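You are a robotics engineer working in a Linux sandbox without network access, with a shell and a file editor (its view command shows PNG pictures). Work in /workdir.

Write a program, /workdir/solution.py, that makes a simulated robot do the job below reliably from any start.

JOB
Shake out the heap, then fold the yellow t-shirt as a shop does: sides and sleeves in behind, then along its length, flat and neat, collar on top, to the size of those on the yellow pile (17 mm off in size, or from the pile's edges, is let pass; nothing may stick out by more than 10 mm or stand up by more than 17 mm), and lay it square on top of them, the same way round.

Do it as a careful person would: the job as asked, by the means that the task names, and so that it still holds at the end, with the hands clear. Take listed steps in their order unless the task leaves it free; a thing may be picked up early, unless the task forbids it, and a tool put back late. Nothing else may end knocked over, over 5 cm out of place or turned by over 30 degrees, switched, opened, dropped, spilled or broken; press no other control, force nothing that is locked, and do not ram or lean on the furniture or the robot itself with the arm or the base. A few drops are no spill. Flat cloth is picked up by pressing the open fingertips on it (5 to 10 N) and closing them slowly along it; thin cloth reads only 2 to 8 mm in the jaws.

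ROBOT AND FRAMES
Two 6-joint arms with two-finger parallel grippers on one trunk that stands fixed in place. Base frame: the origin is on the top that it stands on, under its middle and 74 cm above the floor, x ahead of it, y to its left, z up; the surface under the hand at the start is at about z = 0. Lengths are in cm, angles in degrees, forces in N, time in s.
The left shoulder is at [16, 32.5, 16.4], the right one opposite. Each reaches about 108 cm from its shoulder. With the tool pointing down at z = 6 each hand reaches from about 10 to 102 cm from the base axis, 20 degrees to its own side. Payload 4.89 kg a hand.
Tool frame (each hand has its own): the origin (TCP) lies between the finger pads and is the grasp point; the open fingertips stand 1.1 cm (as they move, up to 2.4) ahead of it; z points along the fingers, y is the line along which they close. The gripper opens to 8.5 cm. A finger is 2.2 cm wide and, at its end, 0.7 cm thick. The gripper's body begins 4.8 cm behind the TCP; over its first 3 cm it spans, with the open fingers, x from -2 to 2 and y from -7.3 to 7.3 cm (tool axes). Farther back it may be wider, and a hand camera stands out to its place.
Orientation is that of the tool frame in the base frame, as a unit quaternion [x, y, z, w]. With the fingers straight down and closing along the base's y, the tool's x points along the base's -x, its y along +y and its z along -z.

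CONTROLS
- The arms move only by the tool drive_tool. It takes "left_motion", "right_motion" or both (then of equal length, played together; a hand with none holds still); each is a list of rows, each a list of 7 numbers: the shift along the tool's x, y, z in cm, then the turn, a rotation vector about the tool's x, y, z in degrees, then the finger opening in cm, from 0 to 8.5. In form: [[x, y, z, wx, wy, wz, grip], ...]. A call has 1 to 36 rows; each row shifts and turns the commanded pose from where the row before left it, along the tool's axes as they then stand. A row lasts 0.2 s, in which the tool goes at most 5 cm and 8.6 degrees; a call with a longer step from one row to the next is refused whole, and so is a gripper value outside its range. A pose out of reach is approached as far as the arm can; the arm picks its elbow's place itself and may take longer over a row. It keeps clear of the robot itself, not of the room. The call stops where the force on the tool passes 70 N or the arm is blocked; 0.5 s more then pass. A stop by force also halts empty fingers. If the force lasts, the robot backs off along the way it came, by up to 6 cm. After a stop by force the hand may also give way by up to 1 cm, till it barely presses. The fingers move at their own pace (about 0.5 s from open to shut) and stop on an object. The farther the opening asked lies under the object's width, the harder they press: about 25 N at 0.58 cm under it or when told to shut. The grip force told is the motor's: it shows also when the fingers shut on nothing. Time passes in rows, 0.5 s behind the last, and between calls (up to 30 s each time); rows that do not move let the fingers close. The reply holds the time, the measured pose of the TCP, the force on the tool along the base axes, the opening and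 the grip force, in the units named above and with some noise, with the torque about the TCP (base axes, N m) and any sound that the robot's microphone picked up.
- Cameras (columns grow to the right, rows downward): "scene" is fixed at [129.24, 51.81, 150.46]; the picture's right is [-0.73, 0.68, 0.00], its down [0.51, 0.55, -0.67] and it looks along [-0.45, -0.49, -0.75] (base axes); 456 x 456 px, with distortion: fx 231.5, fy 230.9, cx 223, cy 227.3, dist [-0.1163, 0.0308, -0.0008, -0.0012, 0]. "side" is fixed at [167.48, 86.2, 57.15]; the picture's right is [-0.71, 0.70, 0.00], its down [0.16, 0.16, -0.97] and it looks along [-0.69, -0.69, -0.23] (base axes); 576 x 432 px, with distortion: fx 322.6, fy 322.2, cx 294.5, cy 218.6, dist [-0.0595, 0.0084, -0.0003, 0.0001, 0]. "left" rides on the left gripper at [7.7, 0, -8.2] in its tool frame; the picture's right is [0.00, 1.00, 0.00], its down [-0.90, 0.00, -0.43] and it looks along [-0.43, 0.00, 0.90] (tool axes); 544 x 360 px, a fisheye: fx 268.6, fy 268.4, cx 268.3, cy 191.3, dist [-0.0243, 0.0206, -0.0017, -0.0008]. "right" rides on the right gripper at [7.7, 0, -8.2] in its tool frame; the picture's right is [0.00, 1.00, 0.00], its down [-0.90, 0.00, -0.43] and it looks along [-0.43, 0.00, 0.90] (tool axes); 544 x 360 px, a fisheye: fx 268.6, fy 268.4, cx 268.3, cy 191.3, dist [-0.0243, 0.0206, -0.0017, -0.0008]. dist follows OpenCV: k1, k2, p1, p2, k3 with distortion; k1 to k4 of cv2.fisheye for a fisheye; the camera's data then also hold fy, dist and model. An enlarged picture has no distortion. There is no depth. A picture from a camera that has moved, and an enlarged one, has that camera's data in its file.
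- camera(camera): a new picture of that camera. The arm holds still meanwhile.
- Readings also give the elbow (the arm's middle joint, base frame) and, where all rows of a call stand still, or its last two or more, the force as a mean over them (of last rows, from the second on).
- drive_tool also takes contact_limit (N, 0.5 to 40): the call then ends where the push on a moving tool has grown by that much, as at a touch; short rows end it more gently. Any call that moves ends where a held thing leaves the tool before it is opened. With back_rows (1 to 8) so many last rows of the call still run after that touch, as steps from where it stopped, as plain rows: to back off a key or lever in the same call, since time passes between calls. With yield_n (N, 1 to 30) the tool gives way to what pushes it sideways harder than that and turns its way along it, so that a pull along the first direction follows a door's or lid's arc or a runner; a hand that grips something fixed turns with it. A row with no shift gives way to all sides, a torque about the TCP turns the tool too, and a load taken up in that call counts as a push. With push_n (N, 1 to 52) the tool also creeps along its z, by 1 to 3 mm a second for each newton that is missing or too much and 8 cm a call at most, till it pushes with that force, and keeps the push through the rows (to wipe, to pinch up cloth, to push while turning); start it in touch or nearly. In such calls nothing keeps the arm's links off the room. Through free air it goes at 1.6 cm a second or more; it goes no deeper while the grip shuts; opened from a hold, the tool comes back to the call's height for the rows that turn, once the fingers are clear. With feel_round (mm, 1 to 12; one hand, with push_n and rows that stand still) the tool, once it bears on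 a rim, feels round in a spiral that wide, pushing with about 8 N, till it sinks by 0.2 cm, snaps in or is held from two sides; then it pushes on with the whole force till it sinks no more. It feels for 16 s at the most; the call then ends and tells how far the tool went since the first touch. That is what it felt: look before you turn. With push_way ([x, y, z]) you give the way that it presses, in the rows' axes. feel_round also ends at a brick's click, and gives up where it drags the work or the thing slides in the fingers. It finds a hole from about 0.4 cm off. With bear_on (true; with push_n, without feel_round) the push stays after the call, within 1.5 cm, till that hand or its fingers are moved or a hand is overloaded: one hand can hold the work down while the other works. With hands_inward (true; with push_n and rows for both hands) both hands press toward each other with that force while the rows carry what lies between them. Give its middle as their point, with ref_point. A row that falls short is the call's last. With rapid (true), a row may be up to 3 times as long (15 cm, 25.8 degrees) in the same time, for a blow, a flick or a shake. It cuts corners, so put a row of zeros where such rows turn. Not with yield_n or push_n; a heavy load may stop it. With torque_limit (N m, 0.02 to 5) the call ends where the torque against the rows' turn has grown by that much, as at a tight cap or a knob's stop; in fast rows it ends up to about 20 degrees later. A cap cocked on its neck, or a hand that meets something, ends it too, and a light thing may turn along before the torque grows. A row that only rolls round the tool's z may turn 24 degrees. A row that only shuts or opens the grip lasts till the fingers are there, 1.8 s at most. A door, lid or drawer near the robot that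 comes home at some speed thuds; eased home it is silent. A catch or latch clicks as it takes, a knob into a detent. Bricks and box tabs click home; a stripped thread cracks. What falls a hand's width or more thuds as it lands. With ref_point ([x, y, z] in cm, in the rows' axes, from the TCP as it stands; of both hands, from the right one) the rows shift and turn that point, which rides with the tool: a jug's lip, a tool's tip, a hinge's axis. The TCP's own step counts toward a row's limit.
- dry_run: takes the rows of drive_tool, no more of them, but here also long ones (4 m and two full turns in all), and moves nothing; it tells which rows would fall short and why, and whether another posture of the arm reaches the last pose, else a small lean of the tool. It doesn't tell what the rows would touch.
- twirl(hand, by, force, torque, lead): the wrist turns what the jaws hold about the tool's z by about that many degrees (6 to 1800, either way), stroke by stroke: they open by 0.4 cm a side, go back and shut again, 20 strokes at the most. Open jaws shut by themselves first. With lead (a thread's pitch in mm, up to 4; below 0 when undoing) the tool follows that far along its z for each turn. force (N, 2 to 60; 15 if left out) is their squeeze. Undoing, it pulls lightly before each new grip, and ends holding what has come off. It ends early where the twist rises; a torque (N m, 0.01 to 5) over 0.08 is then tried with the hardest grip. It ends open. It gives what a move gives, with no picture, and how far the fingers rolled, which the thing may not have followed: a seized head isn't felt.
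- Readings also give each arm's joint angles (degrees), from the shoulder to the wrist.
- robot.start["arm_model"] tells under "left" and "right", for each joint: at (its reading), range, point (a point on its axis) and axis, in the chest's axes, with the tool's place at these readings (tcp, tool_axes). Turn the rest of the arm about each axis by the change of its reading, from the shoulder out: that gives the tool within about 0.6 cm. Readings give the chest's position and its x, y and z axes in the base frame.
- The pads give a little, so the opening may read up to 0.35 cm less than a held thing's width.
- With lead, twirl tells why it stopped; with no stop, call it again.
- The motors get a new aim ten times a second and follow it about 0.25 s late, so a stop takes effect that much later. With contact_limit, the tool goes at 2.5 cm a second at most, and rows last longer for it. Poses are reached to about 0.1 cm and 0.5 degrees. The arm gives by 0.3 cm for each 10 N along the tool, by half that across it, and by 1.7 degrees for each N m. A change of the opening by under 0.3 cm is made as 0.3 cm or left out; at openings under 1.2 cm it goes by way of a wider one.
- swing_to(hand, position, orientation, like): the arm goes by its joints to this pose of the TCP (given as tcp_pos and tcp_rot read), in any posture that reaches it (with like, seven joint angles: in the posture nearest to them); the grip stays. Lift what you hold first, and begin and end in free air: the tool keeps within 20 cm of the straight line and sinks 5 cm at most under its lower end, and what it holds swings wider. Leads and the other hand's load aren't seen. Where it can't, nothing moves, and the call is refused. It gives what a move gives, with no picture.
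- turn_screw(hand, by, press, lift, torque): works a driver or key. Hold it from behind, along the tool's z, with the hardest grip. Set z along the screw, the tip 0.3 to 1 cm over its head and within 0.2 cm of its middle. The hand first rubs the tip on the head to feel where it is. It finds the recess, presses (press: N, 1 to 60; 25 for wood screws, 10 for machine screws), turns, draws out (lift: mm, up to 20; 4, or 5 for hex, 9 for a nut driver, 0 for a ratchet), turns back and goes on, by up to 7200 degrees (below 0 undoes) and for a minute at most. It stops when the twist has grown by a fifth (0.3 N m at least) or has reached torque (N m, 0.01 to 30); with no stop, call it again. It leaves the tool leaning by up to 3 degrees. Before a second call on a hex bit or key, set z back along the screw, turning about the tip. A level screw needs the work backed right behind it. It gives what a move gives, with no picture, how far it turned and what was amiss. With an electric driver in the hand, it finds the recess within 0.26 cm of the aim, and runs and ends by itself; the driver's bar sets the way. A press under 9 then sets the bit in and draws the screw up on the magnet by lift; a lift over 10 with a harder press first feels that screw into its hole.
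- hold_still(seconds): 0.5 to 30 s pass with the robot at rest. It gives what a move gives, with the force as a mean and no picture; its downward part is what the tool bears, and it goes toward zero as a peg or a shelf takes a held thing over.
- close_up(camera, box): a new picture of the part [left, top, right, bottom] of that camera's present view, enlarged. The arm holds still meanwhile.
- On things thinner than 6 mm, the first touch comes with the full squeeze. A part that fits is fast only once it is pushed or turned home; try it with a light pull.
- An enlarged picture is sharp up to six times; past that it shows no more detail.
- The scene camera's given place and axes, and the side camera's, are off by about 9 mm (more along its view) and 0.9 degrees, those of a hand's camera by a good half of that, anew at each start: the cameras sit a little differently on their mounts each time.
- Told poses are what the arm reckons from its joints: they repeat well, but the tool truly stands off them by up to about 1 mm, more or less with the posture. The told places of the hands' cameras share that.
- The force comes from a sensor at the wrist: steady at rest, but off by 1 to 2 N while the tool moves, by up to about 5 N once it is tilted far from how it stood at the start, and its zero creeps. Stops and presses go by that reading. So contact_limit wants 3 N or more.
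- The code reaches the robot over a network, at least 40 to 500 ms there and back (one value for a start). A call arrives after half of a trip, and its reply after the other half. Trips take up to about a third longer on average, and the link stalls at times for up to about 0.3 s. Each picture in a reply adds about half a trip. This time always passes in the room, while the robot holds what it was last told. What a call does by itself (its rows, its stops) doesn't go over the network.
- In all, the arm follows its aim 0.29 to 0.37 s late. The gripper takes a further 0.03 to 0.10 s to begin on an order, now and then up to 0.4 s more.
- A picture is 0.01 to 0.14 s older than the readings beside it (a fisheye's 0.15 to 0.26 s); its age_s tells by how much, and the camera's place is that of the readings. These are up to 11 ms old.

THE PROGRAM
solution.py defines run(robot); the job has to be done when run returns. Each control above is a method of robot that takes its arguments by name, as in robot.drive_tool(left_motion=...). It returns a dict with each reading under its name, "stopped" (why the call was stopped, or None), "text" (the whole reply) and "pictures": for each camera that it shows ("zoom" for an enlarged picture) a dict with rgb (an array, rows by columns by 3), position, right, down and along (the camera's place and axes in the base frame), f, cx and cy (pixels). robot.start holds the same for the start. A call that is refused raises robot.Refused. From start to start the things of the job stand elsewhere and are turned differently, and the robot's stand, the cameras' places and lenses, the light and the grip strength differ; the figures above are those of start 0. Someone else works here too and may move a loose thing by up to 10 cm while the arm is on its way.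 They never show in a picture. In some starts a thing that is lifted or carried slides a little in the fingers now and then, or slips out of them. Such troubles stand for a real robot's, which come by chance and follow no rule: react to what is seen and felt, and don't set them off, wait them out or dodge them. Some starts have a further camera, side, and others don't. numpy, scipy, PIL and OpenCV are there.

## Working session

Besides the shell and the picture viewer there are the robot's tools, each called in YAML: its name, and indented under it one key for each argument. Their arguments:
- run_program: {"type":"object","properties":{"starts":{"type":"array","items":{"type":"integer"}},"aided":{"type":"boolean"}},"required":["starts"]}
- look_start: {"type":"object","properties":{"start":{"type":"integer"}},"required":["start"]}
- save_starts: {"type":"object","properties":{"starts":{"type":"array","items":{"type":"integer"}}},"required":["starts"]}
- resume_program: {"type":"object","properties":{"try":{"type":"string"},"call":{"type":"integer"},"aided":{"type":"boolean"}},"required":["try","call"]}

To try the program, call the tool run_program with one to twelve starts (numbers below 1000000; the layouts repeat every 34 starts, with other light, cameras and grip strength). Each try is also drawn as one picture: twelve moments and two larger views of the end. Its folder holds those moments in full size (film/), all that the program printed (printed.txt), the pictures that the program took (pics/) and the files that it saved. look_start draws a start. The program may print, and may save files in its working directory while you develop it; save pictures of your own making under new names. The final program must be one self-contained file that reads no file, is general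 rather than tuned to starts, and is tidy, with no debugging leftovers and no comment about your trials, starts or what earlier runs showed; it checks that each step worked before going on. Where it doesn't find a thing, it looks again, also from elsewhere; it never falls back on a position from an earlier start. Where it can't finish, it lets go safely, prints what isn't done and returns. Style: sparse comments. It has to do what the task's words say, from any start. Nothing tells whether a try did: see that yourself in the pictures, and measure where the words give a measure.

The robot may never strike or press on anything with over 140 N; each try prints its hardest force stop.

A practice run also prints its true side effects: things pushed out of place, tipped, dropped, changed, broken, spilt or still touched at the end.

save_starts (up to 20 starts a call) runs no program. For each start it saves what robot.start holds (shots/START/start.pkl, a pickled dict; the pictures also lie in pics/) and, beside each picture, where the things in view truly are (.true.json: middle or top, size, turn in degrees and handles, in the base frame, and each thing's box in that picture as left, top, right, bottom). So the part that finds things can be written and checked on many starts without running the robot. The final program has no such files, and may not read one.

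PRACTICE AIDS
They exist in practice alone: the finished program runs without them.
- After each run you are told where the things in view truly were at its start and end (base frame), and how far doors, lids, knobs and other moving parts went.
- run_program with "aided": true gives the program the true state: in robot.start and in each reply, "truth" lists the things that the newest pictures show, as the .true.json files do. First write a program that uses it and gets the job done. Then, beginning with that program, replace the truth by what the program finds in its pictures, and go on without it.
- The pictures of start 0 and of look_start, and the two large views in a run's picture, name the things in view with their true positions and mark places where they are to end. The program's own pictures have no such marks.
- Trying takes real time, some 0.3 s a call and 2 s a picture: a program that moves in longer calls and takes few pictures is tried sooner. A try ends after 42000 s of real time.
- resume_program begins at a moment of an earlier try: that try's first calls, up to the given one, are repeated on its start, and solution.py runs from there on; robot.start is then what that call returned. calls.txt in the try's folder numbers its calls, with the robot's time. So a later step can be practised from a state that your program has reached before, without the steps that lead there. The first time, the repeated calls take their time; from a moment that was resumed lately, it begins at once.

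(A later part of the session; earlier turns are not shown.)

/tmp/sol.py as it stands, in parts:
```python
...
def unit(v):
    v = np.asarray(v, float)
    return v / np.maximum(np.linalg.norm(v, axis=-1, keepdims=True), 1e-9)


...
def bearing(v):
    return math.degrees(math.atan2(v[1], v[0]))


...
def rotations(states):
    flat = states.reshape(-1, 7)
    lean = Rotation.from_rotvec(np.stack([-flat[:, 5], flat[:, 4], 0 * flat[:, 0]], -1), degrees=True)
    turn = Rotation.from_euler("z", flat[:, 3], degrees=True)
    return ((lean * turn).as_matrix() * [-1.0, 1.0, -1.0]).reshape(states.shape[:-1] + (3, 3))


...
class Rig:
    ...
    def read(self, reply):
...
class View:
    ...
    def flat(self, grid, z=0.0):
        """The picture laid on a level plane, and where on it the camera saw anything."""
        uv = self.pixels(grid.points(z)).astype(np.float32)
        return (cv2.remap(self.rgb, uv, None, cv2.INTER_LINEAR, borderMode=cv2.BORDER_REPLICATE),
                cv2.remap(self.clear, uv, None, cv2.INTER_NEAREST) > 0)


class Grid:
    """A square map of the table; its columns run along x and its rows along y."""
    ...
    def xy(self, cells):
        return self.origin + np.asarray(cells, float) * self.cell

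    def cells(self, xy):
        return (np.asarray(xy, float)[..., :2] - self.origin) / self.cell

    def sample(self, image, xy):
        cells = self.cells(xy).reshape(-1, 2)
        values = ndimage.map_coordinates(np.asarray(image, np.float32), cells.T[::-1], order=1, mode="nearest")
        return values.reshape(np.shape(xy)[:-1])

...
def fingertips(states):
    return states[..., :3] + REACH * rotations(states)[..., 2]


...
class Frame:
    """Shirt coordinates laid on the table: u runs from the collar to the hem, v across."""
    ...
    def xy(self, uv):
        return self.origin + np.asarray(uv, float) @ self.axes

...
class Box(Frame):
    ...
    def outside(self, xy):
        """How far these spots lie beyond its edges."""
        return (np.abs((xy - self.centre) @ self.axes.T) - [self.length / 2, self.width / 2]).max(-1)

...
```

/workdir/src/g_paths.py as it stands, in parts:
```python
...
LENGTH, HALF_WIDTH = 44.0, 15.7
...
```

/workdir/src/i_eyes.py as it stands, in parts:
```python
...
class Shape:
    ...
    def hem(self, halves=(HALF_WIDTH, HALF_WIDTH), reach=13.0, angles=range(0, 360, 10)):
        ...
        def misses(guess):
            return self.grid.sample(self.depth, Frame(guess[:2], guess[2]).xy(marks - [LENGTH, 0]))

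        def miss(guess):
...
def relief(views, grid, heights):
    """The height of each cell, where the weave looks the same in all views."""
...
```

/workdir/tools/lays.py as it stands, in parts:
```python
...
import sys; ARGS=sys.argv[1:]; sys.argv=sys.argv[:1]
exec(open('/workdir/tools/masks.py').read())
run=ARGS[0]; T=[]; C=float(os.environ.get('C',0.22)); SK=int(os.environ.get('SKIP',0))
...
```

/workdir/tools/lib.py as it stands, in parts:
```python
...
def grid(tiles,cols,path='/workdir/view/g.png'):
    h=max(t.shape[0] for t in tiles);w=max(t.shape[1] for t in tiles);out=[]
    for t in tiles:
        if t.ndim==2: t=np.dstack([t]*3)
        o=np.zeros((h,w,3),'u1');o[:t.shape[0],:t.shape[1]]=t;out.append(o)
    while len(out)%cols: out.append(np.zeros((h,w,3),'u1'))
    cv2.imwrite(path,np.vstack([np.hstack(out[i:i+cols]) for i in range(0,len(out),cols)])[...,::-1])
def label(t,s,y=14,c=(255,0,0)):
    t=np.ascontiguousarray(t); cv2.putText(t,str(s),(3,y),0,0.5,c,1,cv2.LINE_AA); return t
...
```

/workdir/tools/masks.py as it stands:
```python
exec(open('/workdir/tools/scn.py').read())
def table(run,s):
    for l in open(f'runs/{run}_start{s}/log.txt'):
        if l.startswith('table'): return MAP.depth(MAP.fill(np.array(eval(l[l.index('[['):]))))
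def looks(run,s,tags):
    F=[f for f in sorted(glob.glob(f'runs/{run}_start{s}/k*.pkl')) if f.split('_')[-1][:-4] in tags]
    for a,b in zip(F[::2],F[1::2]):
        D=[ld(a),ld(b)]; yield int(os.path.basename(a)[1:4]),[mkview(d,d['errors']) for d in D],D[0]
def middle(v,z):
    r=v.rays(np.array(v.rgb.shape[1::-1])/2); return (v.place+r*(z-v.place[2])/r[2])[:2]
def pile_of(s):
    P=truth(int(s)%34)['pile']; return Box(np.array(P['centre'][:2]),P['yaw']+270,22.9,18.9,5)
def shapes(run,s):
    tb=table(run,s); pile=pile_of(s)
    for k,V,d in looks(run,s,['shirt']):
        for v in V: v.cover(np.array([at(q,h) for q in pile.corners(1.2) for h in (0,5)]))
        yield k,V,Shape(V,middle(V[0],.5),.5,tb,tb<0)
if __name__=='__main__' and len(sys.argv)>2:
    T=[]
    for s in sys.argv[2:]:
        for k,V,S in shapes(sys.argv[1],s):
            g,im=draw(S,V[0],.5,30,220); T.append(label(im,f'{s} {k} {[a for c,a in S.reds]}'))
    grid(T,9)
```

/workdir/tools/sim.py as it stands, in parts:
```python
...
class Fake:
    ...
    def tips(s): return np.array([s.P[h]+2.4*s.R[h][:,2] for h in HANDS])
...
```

View /workdir/view/g.png

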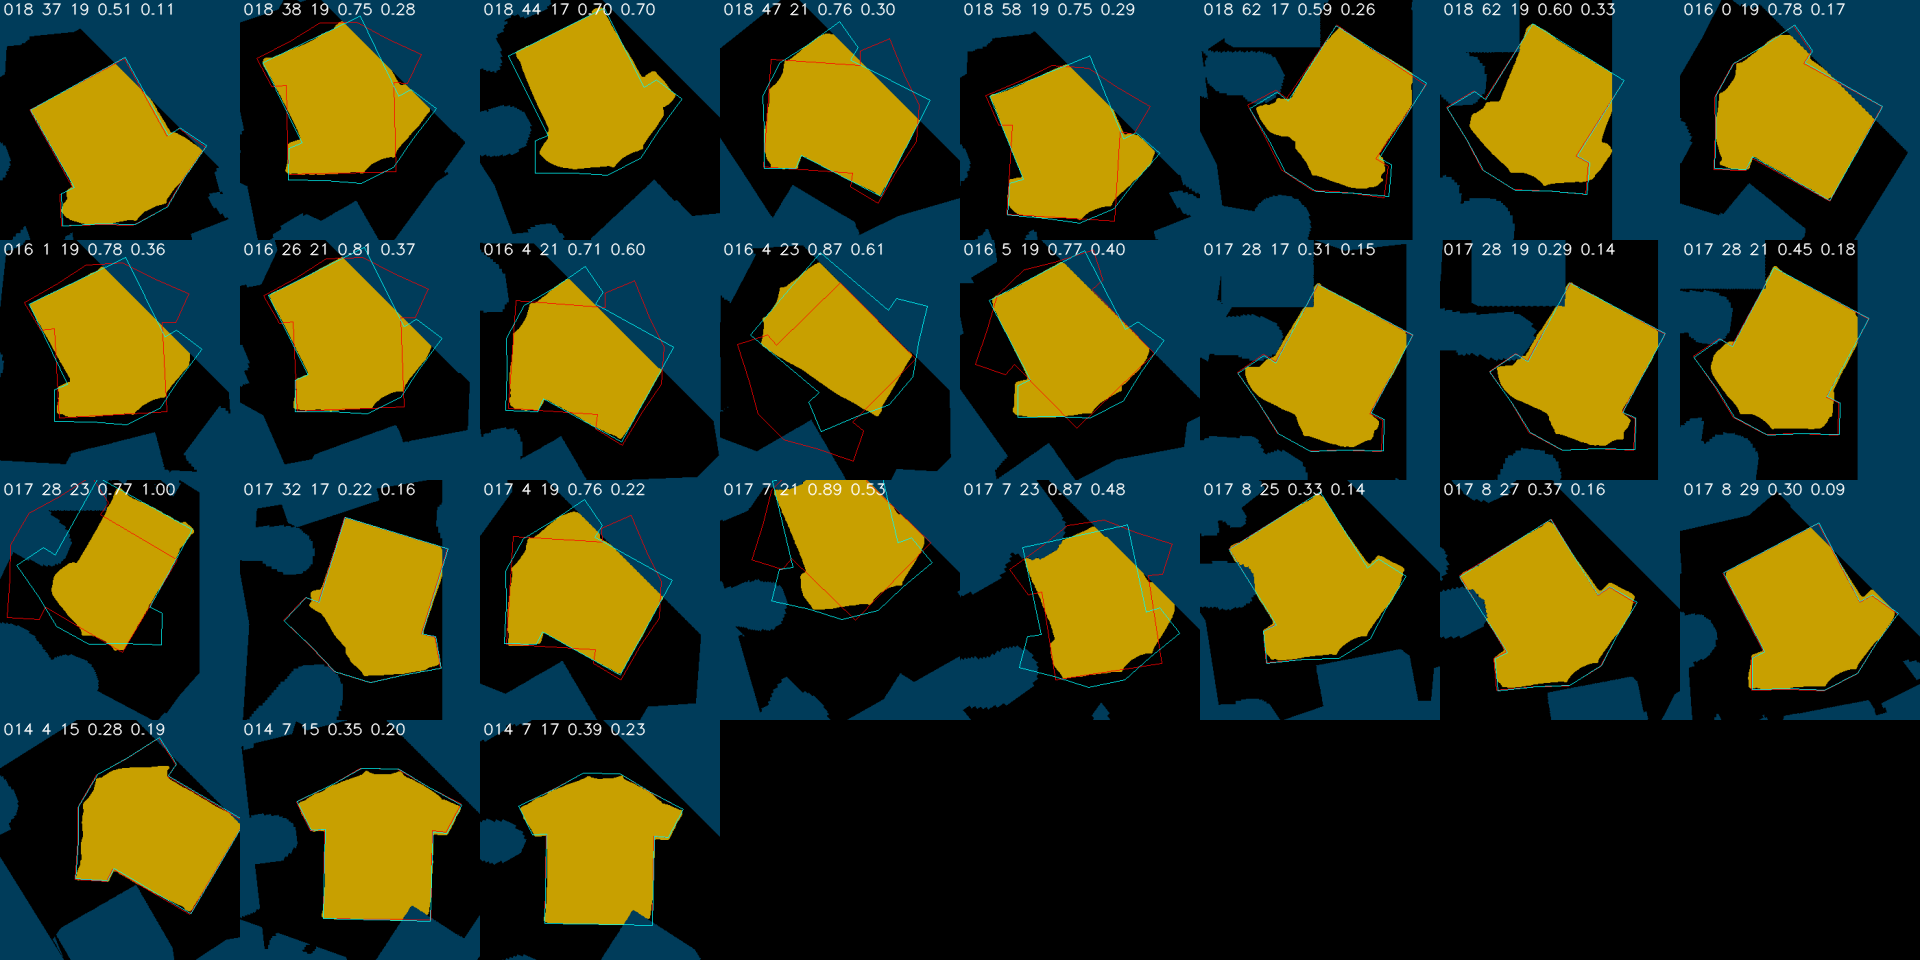

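```bash
cd /workdir; export OMP_NUM_THREADS=1; python3 - <<'E'
p='/workdir/src/i_eyes.py'; t=open(p).read()
t=t.replace("""            return self.grid.sample(self.depth, Frame(guess[:2], guess[2]).xy(marks - [LENGTH, 0]))
""","""            spots = Frame(guess[:2], guess[2]).xy(marks - [LENGTH, 0])
            return self.grid.sample(self.depth, spots) - 0.85 * np.clip(self.grid.sample(self.known, spots), -5, 0)
""")
open(p,'w').write(t)
E
cut -c1-250 runs/018_start62/log.txt | grep -vE "^(    [0-9]|press|moved|calib|table|yellow|as_pile)" | head -70
```

```text
start 1
pile [  4.28 -19.95] [180.97  22.78  18.91   4.83   3.57]
layout False 300.0 {1: (np.float64(10.959685257294005), 6.0, 0.0), -1: (np.float64(14.790991936364161), 6.0, 0.0)} 
  folding {1: [([32.0, -7.0], -60, 1, 102.2), ([32.0, -2.0], -60, 1, 137.5), ([30.0, -1.0], -75, 1, 178.7), ([30.0, -4.0], -60, 1, 249.1)], -1: [([32.0, -7.0], -60, -1, 103.1), ([32.0, -2.0], -60, -1, 130.3), ([30.0, -1.0], -75, -1, 167.9), ([30.0, -
  opening [([9.0, -1.0], -135, -1, 32.3), ([19.0, 31.0], 105, 1, 50.7), ([9.0, -1.0], -135, 1, 52.0), ([22.0, 29.0], 105, 1, 59.2), ([12.0, -3.0], -135, -1, 63.2), ([14.0, 1.0], -120, -1, 73.2), ([17.0, 29.0], 105, 1, 78.8), ([22.0, 34.0], 105, 1, 78
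  lines [([-24.0, 20.0], 180, 1, 0.3), ([-17.0, 20.0], 180, 1, 0.3), ([-32.0, 20.0], 180, 1, 0.3), ([34.0, 12.0], -15, 1, 0.8), ([19.0, 14.0], -15, 1, 0.8), ([27.0, 20.0], 0, 1, 0.9), ([30.0, -17.0], -90, 1, 1.0), ([32.0, 20.0], 90, 1, 1.1), ([32.0, 
shape [14.8  9.8] area 287 cut 0.0 red []
hem [39.2 37.5] 221.8 miss 1.4 red side 0.0
plan tips 45.9 (300, 0) lay [ 9. -1.] -135 -1 pinch [[[8.4, 18.4, 2.5, 241.6, -7.1, -13.2, 0.0], [19.6, 0.3, 2.4, 121.6, 5.2, -8.5, 0.0]]]
pinched t=105.5 real=1180 l:[8.48, 18.2, 2.89] F[1.4, -0.2, 10.1] w0.24 r:[19.67, 0.42, 2.85] F[0.9, 1.8, 10.1] w0.32 
stretched t=118.0 real=1569 l:[24.47, 51.27, 47.36] F[2.2, -2.8, -0.8] w0.24 r:[59.95, 14.05, 47.1] F[-2.5, 3.7, 0.3] w0.32 stopped in row 4 (right hand): the force on the tool changed by as much as was asked; the commanded pose now lies on the row's
gap 50.1
shaken t=122.1 real=1703 l:[26.75, 48.89, 47.42] F[1.4, -1.9, -0.4] w0.24 r:[57.68, 16.16, 47.2] F[-1.0, 1.4, 0.4] w0.32 
released t=131.1 real=1914 l:[-10.34, 12.56, 8.02] F[-0.1, 0.2, -0.8] w1.44 r:[22.14, -19.4, 8.19] F[-0.6, 1.1, -0.5] w1.4 
shape [19.8  9.2] area 978 cut 0.072 red []
shape [19.8  9.3] area 969 cut 0.086 red []
hem [ -1.  -10.6] 42.9 miss 0.23 red side 0.0
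   tucked 7.7 top 13.0 reach 23.1 -23.1
   armpits [np.float64(19.7), np.float64(19.6)]
plan hem 130.2 (180, 0) lay [32. -7.] -60 1 pinch [[[21.2, 28.2, 2.5, 132.4, 13.5, -14.8, 0.0], [39.6, 8.0, 2.4, 132.4, 6.7, -7.4, 0.0]]]
pinched t=170.8 real=2292 l:[21.21, 28.24, 2.83] F[0.3, -1.0, 6.4] w0.56 r:[39.68, 8.02, 2.74] F[-1.8, 0.1, 4.8] w0.28 
stretched t=179.1 real=2550 l:[23.05, 40.68, 46.9] F[-1.1, -3.0, -0.2] w0.28 r:[-4.82, 25.73, 47.25] F[2.5, 3.0, -0.1] w0.24 stopped in row 1 (right hand): the force on the tool changed by as much as was asked; the commanded pose now lies on the row'
gap 31.0
released t=188.1 real=2816 l:[48.72, -2.3, 8.09] F[0.1, -1.1, -0.6] w1.36 r:[21.5, -18.2, 8.16] F[-0.6, 1.1, -0.5] w1.36 
shape [24.2  9.6] area 1225 cut 0.012 red []
hem [10.8 29.6] 303.6 miss 0.62 red side 0.0
   armpits [np.float64(18.7), np.float64(17.1)]
plan hem 111.9 (180, 180) lay [32. -7.] -60 -1 pinch [[[23.1, -13.7, 2.4, 225.3, 0.0, 0.0, 0.0], [43.0, 6.4, 2.5, 405.3, 17.6, 17.8, 0.0]]]
pinched t=211.6 real=3079 l:[23.07, -13.75, 2.65] F[-1.3, 1.3, 7.4] w0.28 r:[43.09, 6.51, 2.76] F[0.1, 1.3, 4.1] w0.2 
stretched t=219.2 real=3552 l:[-5.95, 25.7, 47.29] F[2.5, 2.1, -0.5] w0.24 r:[22.16, 40.56, 46.78] F[-3.3, -0.2, 0.4] w0.2 
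gap 30.9
released t=228.2 real=4012 l:[20.85, -18.29, 8.17] F[0.8, -0.4, -0.6] w1.36 r:[48.37, -2.73, 8.24] F[-0.7, 0.9, -1.1] w1.4 
shape [26.   8.7] area 1267 cut 0.019 red []
hem [10.6 27.9] 302.5 miss 0.63 red side 0.0
   armpits [np.float64(34.7), np.float64(0.0)]
plan tips 52.8 (330, 300) lay [ 9. -1.] -135 -1 pinch [[[37.7, 26.7, 2.4, 218.7, 7.8, 6.3, 0.0], [21.1, -15.9, 2.4, 368.7, 0.0, 0.0, 0.0]]]
pinched t=258.5 real=4338 l:[37.8, 26.68, 2.94] F[1.1, -2.1, 8.2] w0.32 r:[21.2, -15.79, 2.65] F[-0.5, 1.5, 4.5] w0.64 
stretched t=268.0 real=4643 l:[24.76, 50.79, 47.37] F[2.6, -2.2, -1.2] w0.28 r:[60.28, 13.61, 47.07] F[-3.0, 3.5, 0.5] w0.32 stopped in row 2 (right hand): the force on the tool changed by as much as was asked; the commanded pose now lies on the row'
gap 49.9
shaken t=272.1 real=4750 l:[26.82, 48.8, 47.35] F[1.6, -1.6, -0.1] w0.28 r:[58.72, 15.26, 47.2] F[-1.3, 1.3, -0.3] w0.32 
released t=281.2 real=5036 l:[-10.28, 12.63, 8.23] F[0.7, -0.4, -1.1] w1.4 r:[23.19, -20.37, 8.13] F[-1.1, 0.6, -0.3] w1.4 
shape [14.8  7. ] area 788 cut 0.079 red []
shape [14.5  7.3] area 785 cut 0.109 red []
hem [ -0.2 -20.7] 64.2 miss 0.83 red side 0.0
   armpits [np.float64(37.1), np.float64(26.7)]
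plan tips 61.8 (0, 0) lay [ 9. -1.] -135 -1 pinch [[[-8.4, 15.4, 2.4, -6.8, -9.9, 1.2, 0.0], [31.6, 10.6, 2.4, 173.2, 9.9, -1.2, 0.0]]]
pinched t=334.4 real=5303 l:[-8.42, 15.36, 2.71] F[2.0, 1.4, 6.5] w0.4 r:[31.64, 10.6, 2.73] F[-2.6, -1.0, 8.6] w0.32 
stretched t=342.4 real=5534 l:[26.92, 48.33, 47.37] F[3.1, -2.2, -0.7] w0.32 r:[58.28, 15.79, 47.0] F[-2.5, 3.2, 0.2] w0.28 stopped in row 2 (right hand): the force on the tool changed by as much as was asked; the commanded pose now lies on the row's
gap 44.1
shaken t=346.5 real=5636 l:[27.41, 48.29, 47.28] F[3.0, -1.4, -0.6] w0.32 r:[57.8, 16.07, 47.2] F[-1.6, 2.9, 0.6] w0.28 
released t=355.3 real=5872 l:[-9.79, 12.01, 8.29] F[0.9, 0.4, -0.4] w1.4 r:[22.28, -19.55, 8.25] F[-0.6, 0.8, -0.3] w1.4 
shape [17.6  8.8] area 878 cut 0.158 red []
shape [17.6  8.7] area 906 cut 0.139 red []
hem [  1.7 -15.8] 54.5 miss 0.2 red side 0.0
   tucked 7.0 top 12.2 reach 24.8 -17.3
   armpits [np.float64(23.9), np.float64(13.2)]
plan hem 135.2 (180, 0) lay [32. -7.] -60 1 pinch [[[15.2, 26.8, 2.5, 144.2, 16.2, -11.7, 0.0], [38.0, 10.4, 2.4, 144.2, 8.1, -5.9, 0.0]]]
pinched t=401.1 real=6067 l:[15.3, 26.81, 2.79] F[1.4, -2.5, 8.3] w0.24 r:[38.05, 10.49, 2.7] F[-2.3, -0.8, 7.6] w0.48 
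stretched t=409.7 real=6341 l:[23.16, 40.7, 46.96] F[-0.1, -2.1, 0.0] w0.24 r:[-5.05, 25.7, 47.37] F[2.0, 2.4, 0.3] w0.24 
gap 31.4
released t=418.8 real=6674 l:[48.87, -2.18, 8.1] F[1.0, -0.3, -1.3] w1.44 r:[21.29, -18.27, 8.18] F[-0.5, 0.9, -0.4] w1.4 
BUDGET
```

```bash
cd /workdir; cut -c1-260 runs/018_start38/log.txt | sed -n '/^strip/,$p' | grep -vE "^(    [0-9])" | head -50
```

```text
strip [37.4 15.7] [242.2  42.8  17.7   0.6] [17.9 18.4 18.6 18.5 18.2 18.  17.9 17.7 17.7 17.7 17.7 17.5 17.4 17.4
 17.3 17.2 17.1 16.8 16.2 16. ]
hem fold 2.9 [[[23.8, -24.3, 2.5, -27.8, 13.3, -7.0, 0.0], [11.7, -17.9, 2.5, -27.8, -22.1, 11.7, 0.0]]] [[41.5, 8.8, 4.2, -27.8, 34.0, 21.6, 0.0], [29.4, 14.6, 4.5, -27.8, -3.9, 24.7, 0.0]]
press [4.1 2.5] t=315.5 real=5097 l:[23.84, -24.34, 3.07] F[0.0, 1.1, 3.4] w2.85 r:[11.66, -17.89, 3.07] F[-0.8, -0.7, 1.6] w2.85 stopped in row 2 (right hand): the force on the tool changed by as much as was asked; the commanded pose now lies on the row's lin
press [3.8 6.9] t=316.4 real=5153 l:[23.84, -24.34, 3.07] F[0.2, 1.1, 3.1] w2.85 r:[11.67, -17.9, 3.01] F[-0.7, -0.3, 6.0] w2.85 
press [6.  6.5] t=317.3 real=5202 l:[23.85, -24.35, 3.04] F[-0.7, 1.4, 5.3] w2.85 r:[11.66, -17.91, 3.01] F[-0.6, -0.4, 5.6] w2.85 
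pinched t=318.9 real=5269 l:[23.88, -24.34, 3.03] F[1.0, 1.6, 5.5] w0.0 r:[11.67, -17.86, 3.06] F[1.4, 0.2, 5.4] w0.47 
shape [27.6 -3.5] area 731 cut 0.0 red []
box [37.3 15.3] [242.6  42.5  17.8   0.4 242.6]
hem fold 2.8 [[[24.2, -24.6, 2.5, -27.4, 13.3, -6.9, 0.0], [11.8, -18.1, 2.4, -27.4, -26.6, 13.8, 0.0]]] [[41.4, 8.2, 4.2, -27.4, 33.9, 21.9, 0.0], [29.1, 13.9, 4.5, -27.4, -4.1, 24.7, 0.0]]
press [2.6 4. ] t=338.3 real=5432 l:[24.31, -24.77, 3.12] F[-0.4, 0.8, 2.7] w2.76 r:[11.84, -18.08, 3.03] F[-1.0, -0.6, 3.0] w2.76 stopped in row 2 (right hand): the force on the tool changed by as much as was asked; the commanded pose now lies on the row's li
press [4.3 4.1] t=339.2 real=5455 l:[24.28, -24.7, 3.09] F[-0.1, 0.3, 4.4] w2.76 r:[11.84, -18.09, 3.03] F[-0.9, -0.7, 3.1] w2.76 
pinched t=341.3 real=5526 l:[24.37, -24.74, 3.11] F[1.1, 1.3, 4.6] w0.0 r:[11.84, -18.08, 3.07] F[0.8, 0.0, 2.2] w0.28 
shape [27.3 -3.9] area 731 cut 0.0 red []
box [36.9 15. ] [243.1  42.4  17.8   0.5 243.1]
hem fold 2.8 [[[24.2, -24.9, 2.5, -26.9, 13.4, -6.8, 0.0], [11.7, -18.5, 2.4, -26.9, -26.8, 13.6, 0.0]]] [[41.0, 7.8, 4.2, -26.9, 33.7, 22.2, 0.0], [28.7, 13.4, 4.5, -26.9, -4.3, 24.6, 0.0]]
press [8.7 8.9] t=360.4 real=5651 l:[24.26, -24.92, 2.93] F[-0.1, 2.4, 8.3] w2.85 r:[11.81, -18.43, 2.88] F[0.4, -0.8, 8.4] w2.85 
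pinched t=361.9 real=5705 l:[24.36, -24.91, 2.99] F[1.9, 1.3, 8.9] w0.0 r:[11.82, -18.34, 2.94] F[1.9, 0.6, 11.0] w0.31 
shape [26.9 -4.6] area 741 cut 0.0 red []
box [36.8 14.4] [242.6  43.   17.6   0.5 242.6]
AGAIN the shirt is not folded to size
clear pile 0.0
shape [26.7 -4.8] area 743 cut 0.0 red []
hem [-1.9 15.8] 332.5 miss 0.8 red side 0.0
   armpits [np.float64(0.0), np.float64(43.9)]
plan tips 16.2 (0, 60) lay [11.  3.] 165 -1 pinch [[[41.1, 10.2, 2.4, -134.8, 7.0, 7.1, 0.0], [11.5, -19.5, 2.5, 105.2, -3.9, 14.5, 0.0]]]
press [1.1 3.4] t=415.1 real=5962 l:[41.21, 10.15, 2.68] F[-0.7, 0.5, 1.4] w3.01 r:[11.47, -19.43, 3.05] F[-0.5, -0.9, 3.7] w3.01 stopped in row 2 (right hand): the force on the tool changed by as much as was asked; the commanded pose now lies on the row's lin
press [7.2 5.8] t=416.0 real=5991 l:[41.22, 10.14, 2.64] F[-2.0, 0.7, 7.5] w3.04 r:[11.51, -19.42, 3.01] F[-0.6, -1.7, 6.1] w3.01 
pinched t=417.6 real=6047 l:[41.22, 10.11, 2.69] F[-1.7, -0.7, 10.3] w0.19 r:[11.56, -19.33, 3.08] F[1.6, 0.2, 6.5] w0.0 
BUDGET
```

```bash
cd /workdir; export OMP_NUM_THREADS=1; cat > /tmp/hp.py <<'E'
import sys; ARGS=sys.argv[1:]; sys.argv=sys.argv[:1]
exec(open('/workdir/tools/masks.py').read())
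log=lambda *a:None
T=[]
for run in ARGS:
  for d in sorted(glob.glob(f'runs/{run}_start*')):
    s=d.split('start')[1]; L=open(d+'/log.txt').read().split('\n'); want={}
    for n,l in enumerate(L):
        m=re.match(r'\s+(\d+) shirt',l)
        if m: last=int(m[1])-1
        if l.startswith('hem fold'):
            st=np.array(eval(l[l.index('[[['):l.index(']]]')+3]))[0]
            p=next((x for x in L[n:] if x.startswith('pinched')),None)
            if p: want[last]=(st,re.findall(r' w(\S+)',p),re.findall(r'[lr]:\[.*?, .*?, (.*?)\]',p))
    for k,V,dd in looks(run,s,['shirt']):
        if k not in want: continue
        st,w,z=want[k]; tips=fingertips(st)[:,:2]; c=tips.mean(0); F=Frame(c,bearing(tips[0]-tips[1]))
        class GG(Grid):
            def points(self,z=0.0):
                uv=Grid.points(self)[...,:2]; return np.dstack([F.xy(uv),z+0*uv[...,0]])
        g=GG((0,0),11,0.1); im=V[0].flat(g,.6)[0].copy()
        for i in (0,1):
            R=rotations(st[i]); x,y=unit(R[:2,0]),unit(R[:2,1])
            for sg in (1,-1):
                q=[tips[i]+sg*y*b+x*a for a,b in((-1.1,1.4),(1.1,1.4),(1.1,2.1),(-1.1,2.1))]
                cv2.polylines(im,[g.cells(F.uv(q)).round().astype('i4')],True,(0,0,255))
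        T.append(label(label(im[40:180],f'{run}/{s} R{w[1]} L{w[0]}'),f'{z[1]} {z[0]}',134))
grid(T,8)
E
python3 /tmp/hp.py 018 017
```

```text
(no output)
```

View /workdir/view/g.png

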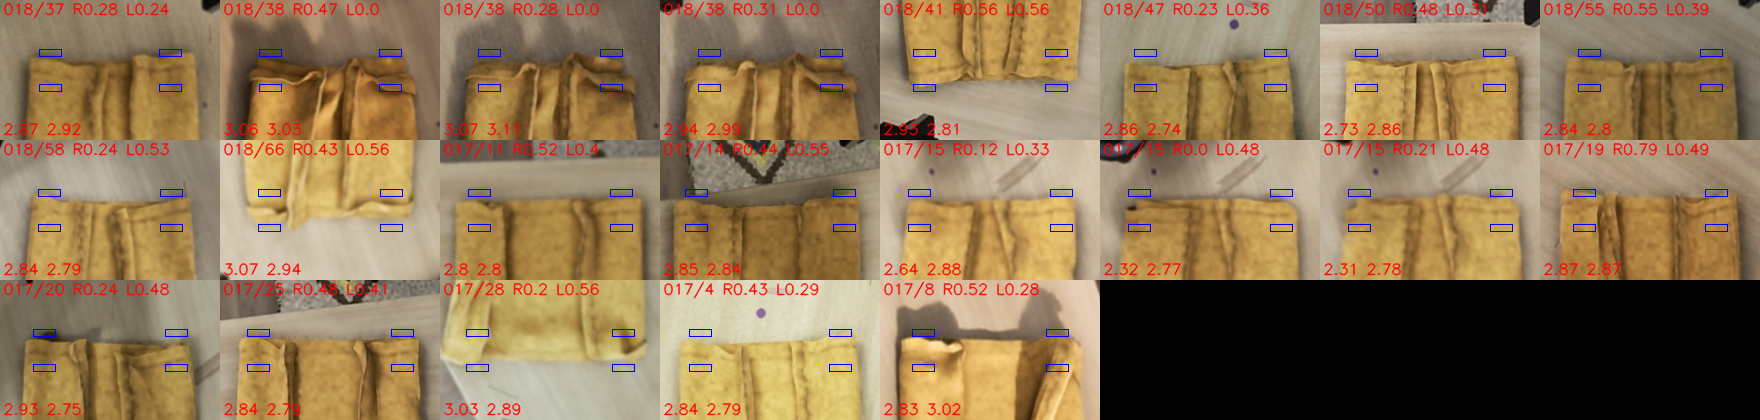

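```bash
cd /workdir; python3 - <<'E'
import json,glob,re
for f in sorted(glob.glob('shots/0/pics/*scene.true.json')):
    for t in json.load(open(f))['things']: print({k:v for k,v in t.items() if k!='box'})
for run in ('014','016','017','018'):
  for d in sorted(glob.glob(f'runs/{run}_start*')):
    L=open(d+'/log.txt').read().split('\n'); last=None; out=[]
    for l in L:
        m=re.match(r'\s+(\d+) (\S+) .* (\S+) (\S+) real',l)
        if m: last=m[4]
        for key in ('side 1','side -1','strip','stack','top covered'):
            if l.startswith(key): out.append((key[:6],last) + ((l.split()[4],) if key[0]=='t' else ()))
    if any(o[0][0]=='t' for o in out): print(d[5:],' '.join(':'.join(map(str,o)) for o in out[-6:]))
E
grep -n "width / 2" old/src017/g_paths.py old/src016/g_paths.py
```

```text
{'name': 'yellow t-shirt', 'centre': [12.5, 18.5, 3.2], 'corners': [[9.0, 29.2, 0.4], [7.6, 6.8, 0.8], [16.4, 8.4, 0.2], [14.6, 30.5, 0.4]], 'top_z': 11.1, 'own_corners': [[6.6, 23.7, 0.1], [12.4, 19.3, 0.1], [9.1, 8.0, 0.1], [14.1, 27.8, 0.1]], 'lies_open': 0.21, 'neck': [16.9, 11.0, 0.5]}
{'name': 'folded yellow t-shirt', 'centre': [33.2, 38.7, 3.9], 'size': [18.9, 22.9, 2.1], 'yaw': 39.0, 'tilt': 0, 'foot_top_z': [2.9, 5.0]}
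{'name': 'folded yellow t-shirt', 'centre': [34.0, 39.5, 1.8], 'size': [18.9, 22.9, 2.1], 'yaw': 37.0, 'tilt': 0, 'foot_top_z': [0.6, 3.0]}
{'name': 'stock board', 'centre': [33.4, 38.9, 0.4], 'size': [21.0, 25.5, 0.8], 'yaw': 38.0, 'tilt': 0, 'foot_top_z': [0.0, 0.8]}
016_start0 side -:2.9 side -:3.1 strip:3.1 stack:4.0 top co:8.5:3.52 top co:8.2:2.81
016_start1 side -:3.4 strip:3.4 stack:4.0 top co:8.7:3.32 top co:8.7:3.22 top co:8.6:3.10
016_start11 side -:4.5 strip:4.5 stack:4.2 top co:8.7:3.67 top co:8.7:3.71 top co:8.7:3.24
016_start19 side -:4.1 strip:4.1 stack:4.3 top co:8.7:3.89 top co:8.7:3.79 top co:8.5:3.36
016_start2 side -:3.5 strip:3.5 stack:3.5 top co:8.7:3.56 top co:8.7:3.42 top co:8.7:3.16
016_start25 side 1:2.7 side -:2.7 side -:3.8 strip:3.8 stack:3.5 top co:8.6:3.47
016_start26 side -:3.4 strip:3.4 stack:3.8 top co:8.7:3.28 top co:8.7:4.06 top co:8.2:2.99
016_start5 side -:3.1 side -:3.3 strip:3.3 stack:4.1 top co:8.5:3.39 top co:8.3:3.28
016_start9 side -:3.3 strip:3.3 stack:3.8 top co:8.1:3.04 top co:8.1:3.12 top co:8.1:2.44
017_start11 side 1:2.9 side -:2.9 side -:2.9 strip:2.9 stack:3.9 top co:8.7:3.32
017_start14 side 1:2.5 side -:2.5 side -:4.3 strip:4.3 stack:4.0 top co:8.6:3.50
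017_start15 side 1:2.9 side -:2.9 side -:4.5 strip:4.5 stack:3.9 top co:8.6:2.60
017_start19 side 1:2.3 side -:2.3 side -:3.0 strip:3.0 stack:4.0 top co:8.6:3.51
017_start20 side 1:2.0 side -:2.0 side -:3.5 strip:3.5 stack:3.9 top co:8.7:3.43
017_start25 side 1:2.9 side -:2.9 side -:4.1 strip:4.1 stack:3.9 top co:8.4:3.55
017_start28 side 1:3.6 side -:3.6 side -:3.5 strip:3.5 stack:6.6 top co:8.7:3.81
017_start4 side 1:3.0 side -:3.0 side -:3.5 strip:3.5 stack:4.2 top co:8.6:3.94
017_start8 side 1:3.4 side -:3.4 side -:3.4 strip:3.4 stack:4.5 top co:8.4:3.34
018_start37 side 1:3.5 side -:3.5 side -:4.4 strip:4.4 stack:4.0 top co:9.1:3.76
018_start41 side 1:3.8 side -:3.8 side -:4.0 strip:4.0 stack:4.4 top co:8.8:3.62
018_start47 side 1:2.8 side -:2.8 side -:3.6 strip:3.6 stack:4.1 top co:8.8:3.09
018_start50 side 1:3.3 side -:3.3 side -:4.2 strip:4.2 stack:4.0 top co:9.1:4.01
018_start55 side 1:2.2 side -:2.2 side -:3.9 strip:3.9 stack:4.2 top co:8.5:3.35
018_start58 side 1:2.6 side -:2.6 side -:4.2 strip:4.2 stack:4.3 top co:8.6:3.48
018_start66 side 1:3.4 side -:3.4 side -:3.7 strip:3.7 stack:3.7 top co:8.9:3.79
old/src017/g_paths.py:95:    across = side * (box.width / 2 - 1.7)
old/src016/g_paths.py:92:    across = side * (box.width / 2 - 1.7)
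```

```bash
cd /workdir; export OMP_NUM_THREADS=1; diff old/src017/g_paths.py src/g_paths.py; cat exp/v16.py; cat > /tmp/stand.py <<'E'
import sys; ARGS=sys.argv[1:]; sys.argv=sys.argv[:1]
exec(open('/workdir/tools/masks.py').read())
log=lambda *a:None
for run in ARGS:
  for d in sorted(glob.glob(f'runs/{run}_start*')):
    s=d.split('start')[1]; tb=table(run,s); P=pile_of(s)
    if 'top covered' not in open(d+'/log.txt').read(): continue
    for k,V,dd in list(looks(run,s,['final']))[:3 if run=='016' else 1]:
        t=[t for t in dd['truth'] if t['name']=='yellow t-shirt'][0]
        g=Grid(P.centre,14,.1); H=ndimage.median_filter(relief(V,g,np.arange(2,16,.25))[::5,::5],5); sp=g.points()[::5,::5,:2]
        h=H[P.outside(sp)<-1.5]; h=h[(h>4.5)&(h<10)]
        print(run,s,k,'top_z',t['top_z'],'centre z',t['centre'][2],'pct 10/50/75/90/99',np.percentile(h,[10,50,75,90,99]).round(1),'peak-median %.1f'%(np.percentile(h,99.5)-np.median(h)),flush=True)
E
python3 /tmp/stand.py 016 > /tmp/st16.txt & python3 /tmp/stand.py 017 018; wait; cat /tmp/st16.txt
```

```text
10a11
> LOPSIDED = 0.7  # the folded shirt hangs this much toward one side
76c77,82
< def side_fold_path(frame, grips, crease, level, order):
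---
> def crease_at(u, width):
>     """Where a side is folded for that width; the strip narrows toward the hem, which spreads again when it hangs."""
>     return width / 2 + 0.45 - 0.035 * u
> 
> 
> def side_fold_path(frame, grips, width, level, order):
79c85
<     feet = np.c_[grips[:, 0], [crease, crease]]
---
>     feet = np.c_[grips[:, 0], np.sign(grips[:, 1]) * crease_at(grips[:, 0], width)]
99a106
>     strip = strip.narrowed(1.1)
119,121c126,128
<     end, way = (pile.length + packet.length) / 2 - 3.4, pile.axes[0]
<     keys = [(-run_up / 2.4, hang - 3, 0), (4.5, hang - 7, 10), (11, 7.5, 15), (end - 3, 4, 20), (end, 1.8, 20)]
<     (path.carry if path.marks else path.hold)("lift", pile.xy((-run_up, 0)), pile.top + hang + 2, line, gap)
---
>     end, way = (pile.length + packet.length) / 2 - 3.6, pile.axes[0]
>     keys = [(-run_up, hang + 2, 0), (-run_up / 2.4, hang - 3, 0), (4.5, hang - 7, 10), (11, 7.5, 15), (end - 3, 4, 20), (end, 1.8, 20)]
>     (path.carry if path.marks else path.hold)("lift", pile.xy((-run_up, LOPSIDED)), pile.top + hang + 5, line, gap)
123c130
<         path.hold("lay", pile.xy((along, 0)), pile.top + height, line, gap, roll=roll * way)
---
>         path.hold("lay", pile.xy((along, LOPSIDED * min(1, 1.1 - along / 22))), pile.top + height, line, gap, roll=roll * way)
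131c138
<     for along, height in ((0.06, 0.14), (0.27, 0.47), (0.46, 0.8), (0.58, 1.1)):
---
>     for along, height in ((0.06, 0.14), (0.27, 0.47), (0.46, 0.8), (0.58, 1.1), (0.6, 1.3)):


def squaring_path(pile, side, along):
    path, line, centre = Path(), hand_line(pile.angle - 90 * side), pile.xy((along, 0))
    path.hold("above", centre, pile.top + 6, line, pile.width + 9, grip=6)
    for z, wider, weight in ((-1, 9, 0.25), (-1, 1.6, 1.5), (-1, 6, 0.25), (7, 7, 0.25)):
        path.hold("push", centre, pile.top + z, line, pile.width + wider, grip=6, weight=weight)
    return path


def attempt(self):
    self.done = 1
    shape, frame = self.draw_sleeves_out(*self.spread())
    self.done = 2
    box = self.fold_hem(self.fold_sides(shape, frame))
    self.done = 3
    self.stack(box)
    pile = self.scene.pile
    keep("pilebox", vars(pile))
    top = self.see_top(); top.neat()
    snap(self.rig, at(pile.centre, 7), 17, "end")
    try:
        extras(self, pile, top)
    except Trouble as e:
        log("EXTRAS", e)


def extras(self, pile, top):
    plan = self.layout._cheapest([squaring_path(pile, s, 7.0) for s in (1, -1)], 150)
    log("squaring", plan.cost)
    if plan is not NO_PLAN:
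        log(plan["push"].round(1).tolist())
        self.hands.approach(plan)
        self.rig.follow(plan["push"][:2], step=[3, 1], contact_limit=6); say(self.rig, "squared")
        self.rig.follow(plan["push"][2:], step=[1.5, 4])
        top = self.see_top(); top.neat()
    paths = []
    for s in (1, -1):
        line = hand_line(pile.angle - 90 * s)
        paths += [(pinch_path([top.summit, top.summit - 17 * heading(line)], 6.2, line, 3.0), [True, False]), (pinch_path([top.summit + 17 * heading(line), top.summit], 6.2, line, 3.0), [False, True])]
    plan, used = min(((self.layout.planner.fit(p), u) for p, u in paths), key=lambda e: e[0].cost)
    log("pat", plan.cost, pile.uv(top.summit).round(1))
    if plan is not NO_PLAN:
        used = np.array(used); plan.states[:, ~used, 2] += 6
        self.hands.approach(plan); goal = plan["pinch"][0]; goal[:, 6] = 3.0
        self.hands.press(goal, used)
        self.rig.follow([plan["above"][0]], step=2)
        self.see_top().neat()


Job.attempt = attempt
LIMIT[0] = 4000


def setup(robot):
    VARIANTS["shake"] = which(robot) in (1, 2, 5, 9, 22)
    log("start", which(robot), VARIANTS)
017 11 30 top_z 8.7 centre z 6.3 pct 10/50/75/90/99 [5.9 7.5 7.9 8.1 8.5] peak-median 1.0
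017 14 32 top_z 8.6 centre z 6.4 pct 10/50/75/90/99 [5.9 7.8 8.1 8.4 8.7] peak-median 1.0
017 15 44 top_z 8.6 centre z 6.3 pct 10/50/75/90/99 [5.4 6.8 7.2 7.5 7.8] peak-median 1.0
017 19 13 top_z 5.3 centre z 1.3 pct 10/50/75/90/99 [4.5 4.7 4.8 4.9 4.9] peak-median 0.2
017 20 36 top_z 8.7 centre z 6.3 pct 10/50/75/90/99 [6.4 7.7 8.  8.2 8.5] peak-median 0.8
017 25 30 top_z 8.4 centre z 6.4 pct 10/50/75/90/99 [6.6 8.  8.3 8.5 8.7] peak-median 0.7
017 28 32 top_z 8.7 centre z 6.4 pct 10/50/75/90/99 [6.5 7.6 7.9 8.2 8.5] peak-median 1.0
017 4 34 top_z 8.6 centre z 6.1 pct 10/50/75/90/99 [6.4 7.4 7.8 8.1 8.7] peak-median 1.3
017 8 40 top_z 8.4 centre z 6.3 pct 10/50/75/90/99 [6.5 7.8 8.1 8.3 8.4] peak-median 0.7
018 37 32 top_z 9.1 centre z 6.5 pct 10/50/75/90/99 [6.7 7.5 7.9 8.4 8.7] peak-median 1.2
018 41 30 top_z 8.8 centre z 6.4 pct 10/50/75/90/99 [6.9 7.8 8.  8.4 8.8] peak-median 1.1
018 47 34 top_z 8.8 centre z 6.3 pct 10/50/75/90/99 [6.7 7.4 7.6 7.9 8.6] peak-median 1.1
018 50 30 top_z 9.1 centre z 6.3 pct 10/50/75/90/99 [6.1 7.6 7.9 8.5 9. ] peak-median 1.5
018 55 32 top_z 8.5 centre z 6.4 pct 10/50/75/90/99 [6.5 7.8 8.1 8.3 8.4] peak-median 0.6
018 58 32 top_z 8.6 centre z 6.3 pct 10/50/75/90/99 [6.4 7.7 8.  8.4 8.7] peak-median 1.0
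018 66 30 top_z 8.9 centre z 6.5 pct 10/50/75/90/99 [7.6 8.  8.4 8.8 9. ] peak-median 1.0
016 0 36 top_z 8.5 centre z 6.2 pct 10/50/75/90/99 [7.  7.7 8.1 8.4 8.7] peak-median 0.9
016 0 39 top_z 8.2 centre z 6.1 pct 10/50/75/90/99 [6.5 7.2 7.5 7.8 7.9] peak-median 0.7
016 1 34 top_z 8.7 centre z 6.4 pct 10/50/75/90/99 [6.4 7.6 8.2 8.3 8.5] peak-median 0.9
016 1 37 top_z 8.7 centre z 6.4 pct 10/50/75/90/99 [5.6 7.6 8.  8.3 8.4] peak-median 0.8
016 1 39 top_z 8.6 centre z 6.3 pct 10/50/75/90/99 [6.2 7.5 7.7 8.  8.3] peak-median 0.8
016 11 34 top_z 8.7 centre z 6.4 pct 10/50/75/90/99 [5.7 7.6 8.1 8.3 8.7] peak-median 1.1
016 11 37 top_z 8.7 centre z 6.4 pct 10/50/75/90/99 [6.2 7.7 8.1 8.4 8.7] peak-median 1.0
016 11 39 top_z 8.7 centre z 6.3 pct 10/50/75/90/99 [6.  7.5 7.9 8.1 8.3] peak-median 0.8
016 19 32 top_z 8.7 centre z 6.5 pct 10/50/75/90/99 [7.4 8.1 8.4 8.7 8.9] peak-median 0.8
016 19 35 top_z 8.7 centre z 6.5 pct 10/50/75/90/99 [7.3 8.  8.3 8.5 8.8] peak-median 1.0
016 19 37 top_z 8.5 centre z 6.4 pct 10/50/75/90/99 [6.9 7.8 8.1 8.3 8.5] peak-median 0.7
016 2 32 top_z 8.7 centre z 6.3 pct 10/50/75/90/99 [6.8 7.7 8.2 8.5 8.7] peak-median 1.0
016 2 35 top_z 8.7 centre z 6.3 pct 10/50/75/90/99 [6.5 7.5 8.  8.4 8.5] peak-median 1.0
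016 2 37 top_z 8.7 centre z 6.3 pct 10/50/75/90/99 [6.3 7.3 7.6 8.  8.2] peak-median 1.0
016 25 33 top_z 8.6 centre z 6.2 pct 10/50/75/90/99 [6.8 7.5 7.7 7.9 8.4] peak-median 0.9
016 26 36 top_z 8.7 centre z 6.2 pct 10/50/75/90/99 [5.9 7.3 7.7 7.9 8.3] peak-median 1.0
016 26 39 top_z 8.7 centre z 6.2 pct 10/50/75/90/99 [6.8 8.1 8.5 8.8 9. ] peak-median 0.9
016 26 41 top_z 8.2 centre z 6.2 pct 10/50/75/90/99 [6.  7.3 7.6 7.9 8. ] peak-median 0.6
016 5 34 top_z 8.5 centre z 6.3 pct 10/50/75/90/99 [7.1 7.5 7.8 8.1 9. ] peak-median 2.2
016 5 37 top_z 8.3 centre z 6.3 pct 10/50/75/90/99 [7.3 7.7 8.  8.1 8.6] peak-median 1.2
016 9 34 top_z 8.1 centre z 6.3 pct 10/50/75/90/99 [6.8 7.7 7.9 8.  9.1] peak-median 1.5
016 9 37 top_z 8.1 centre z 6.3 pct 10/50/75/90/99 [6.3 7.7 7.9 8.1 8.2] peak-median 0.6
016 9 39 top_z 8.1 centre z 6.2 pct 10/50/75/90/99 [6.4 7.3 7.5 7.5 7.6] peak-median 0.3
```

```bash
cd /workdir; export OMP_NUM_THREADS=1; cat > /tmp/big.py <<'E'
import sys; ARGS=sys.argv[1:]; sys.argv=sys.argv[:1]
exec(open('/workdir/tools/masks.py').read())
log=lambda *a:None
T=[]
for a in ARGS:
    run,s,kk=a.split(':'); tb=table(run,s)
    for k,V,d in looks(run,s,['shirt']):
        if k!=int(kk): continue
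        g=Grid((20,8),45,.2); im=V[0].flat(g,.5)[0].copy()
        for c,r in (((6,42),8.5),((6,-42),8.5),((0,0),6)): cv2.circle(im,tuple(int(x) for x in g.cells(c)),int(r/.2),(255,0,0))
        T.append(label(im,a))
grid(T,4)
E
python3 /tmp/big.py 018:62:17 018:62:19 018:62:21 018:62:25 017:28:17 017:28:19 017:28:21 018:66:17; grep -h "^table\|^yellow" runs/018_start62/log.txt runs/018_start66/log.txt; grep -E "^(plan|hem|   tuck|tugs)" runs/017_start28/log.txt | cut -c1-150
```

```text
table 219.96160852909088 [[-36.0, -51.0], [44.0, -51.0], [44.0, 69.0], [-36.0, 69.0]]
yellow [([4.8, -20.4], np.float64(383.0)), ([15.0, 9.7], np.float64(289.75))] others [([32.0, 52.0], np.float64(425.0))]
table 207.72268871665 [[-36.0, -52.0], [44.0, -52.0], [44.0, 69.0], [-36.0, 69.0]]
yellow [([9.8, -20.3], np.float64(438.0)), ([15.2, 9.6], np.float64(291.25))] others [([32.0, 52.0], np.float64(429.25))]
hem [45.8 29.9] 220.1 miss 1.39 red side 0.0
plan tips 45.0 (300, 0) lay [ 9. -1.] -135 -1 pinch [[[8.4, 18.5, 2.5, 240.9, -7.3, -13.1, 0.0], [19.4, 0.2, 2.4, 120.9, 5.1, -8.6, 0.0]]]
hem [ -2.4 -10.1] 40.9 miss 0.24 red side 0.0
   tucked 7.0 top 12.4 reach 23.2 -24.1
plan hem 132.4 (180, 0) lay [32. -7.] -60 1 pinch [[[20.5, 27.7, 2.5, 131.8, 13.3, -14.9, 0.0], [38.9, 7.1, 2.4, 131.8, 6.7, -7.5, 0.0]]]
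hem [11.5 30.1] 298.3 miss 0.34 red side 0.0
   tucked 1.6 top 3.3 reach 19.7 -22.2
plan hem 117.0 (180, 180) lay [32. -7.] -60 -1 pinch [[[19.3, -14.4, 2.5, 212.3, 12.7, 8.0, 0.0], [43.0, 0.6, 2.5, 392.3, 21.1, 13.4, 0.0]]]
hem [12.3 30.6] 299.0 miss 0.48 red side 0.0
   tucked 1.4 top 1.9 reach 19.4 -19.2
tugs {(): 200.0}
hem fold 6.9 [[[26.9, -11.4, 2.4, 28.7, -4.4, -2.4, 0.0], [40.9, -3.7, 2.4, 388.7, 26.3, 14.4, 0.0]]] [[8.8, 19.2, 4.3, 28.7, -33.1, -12.4, 0.0], [23.
```

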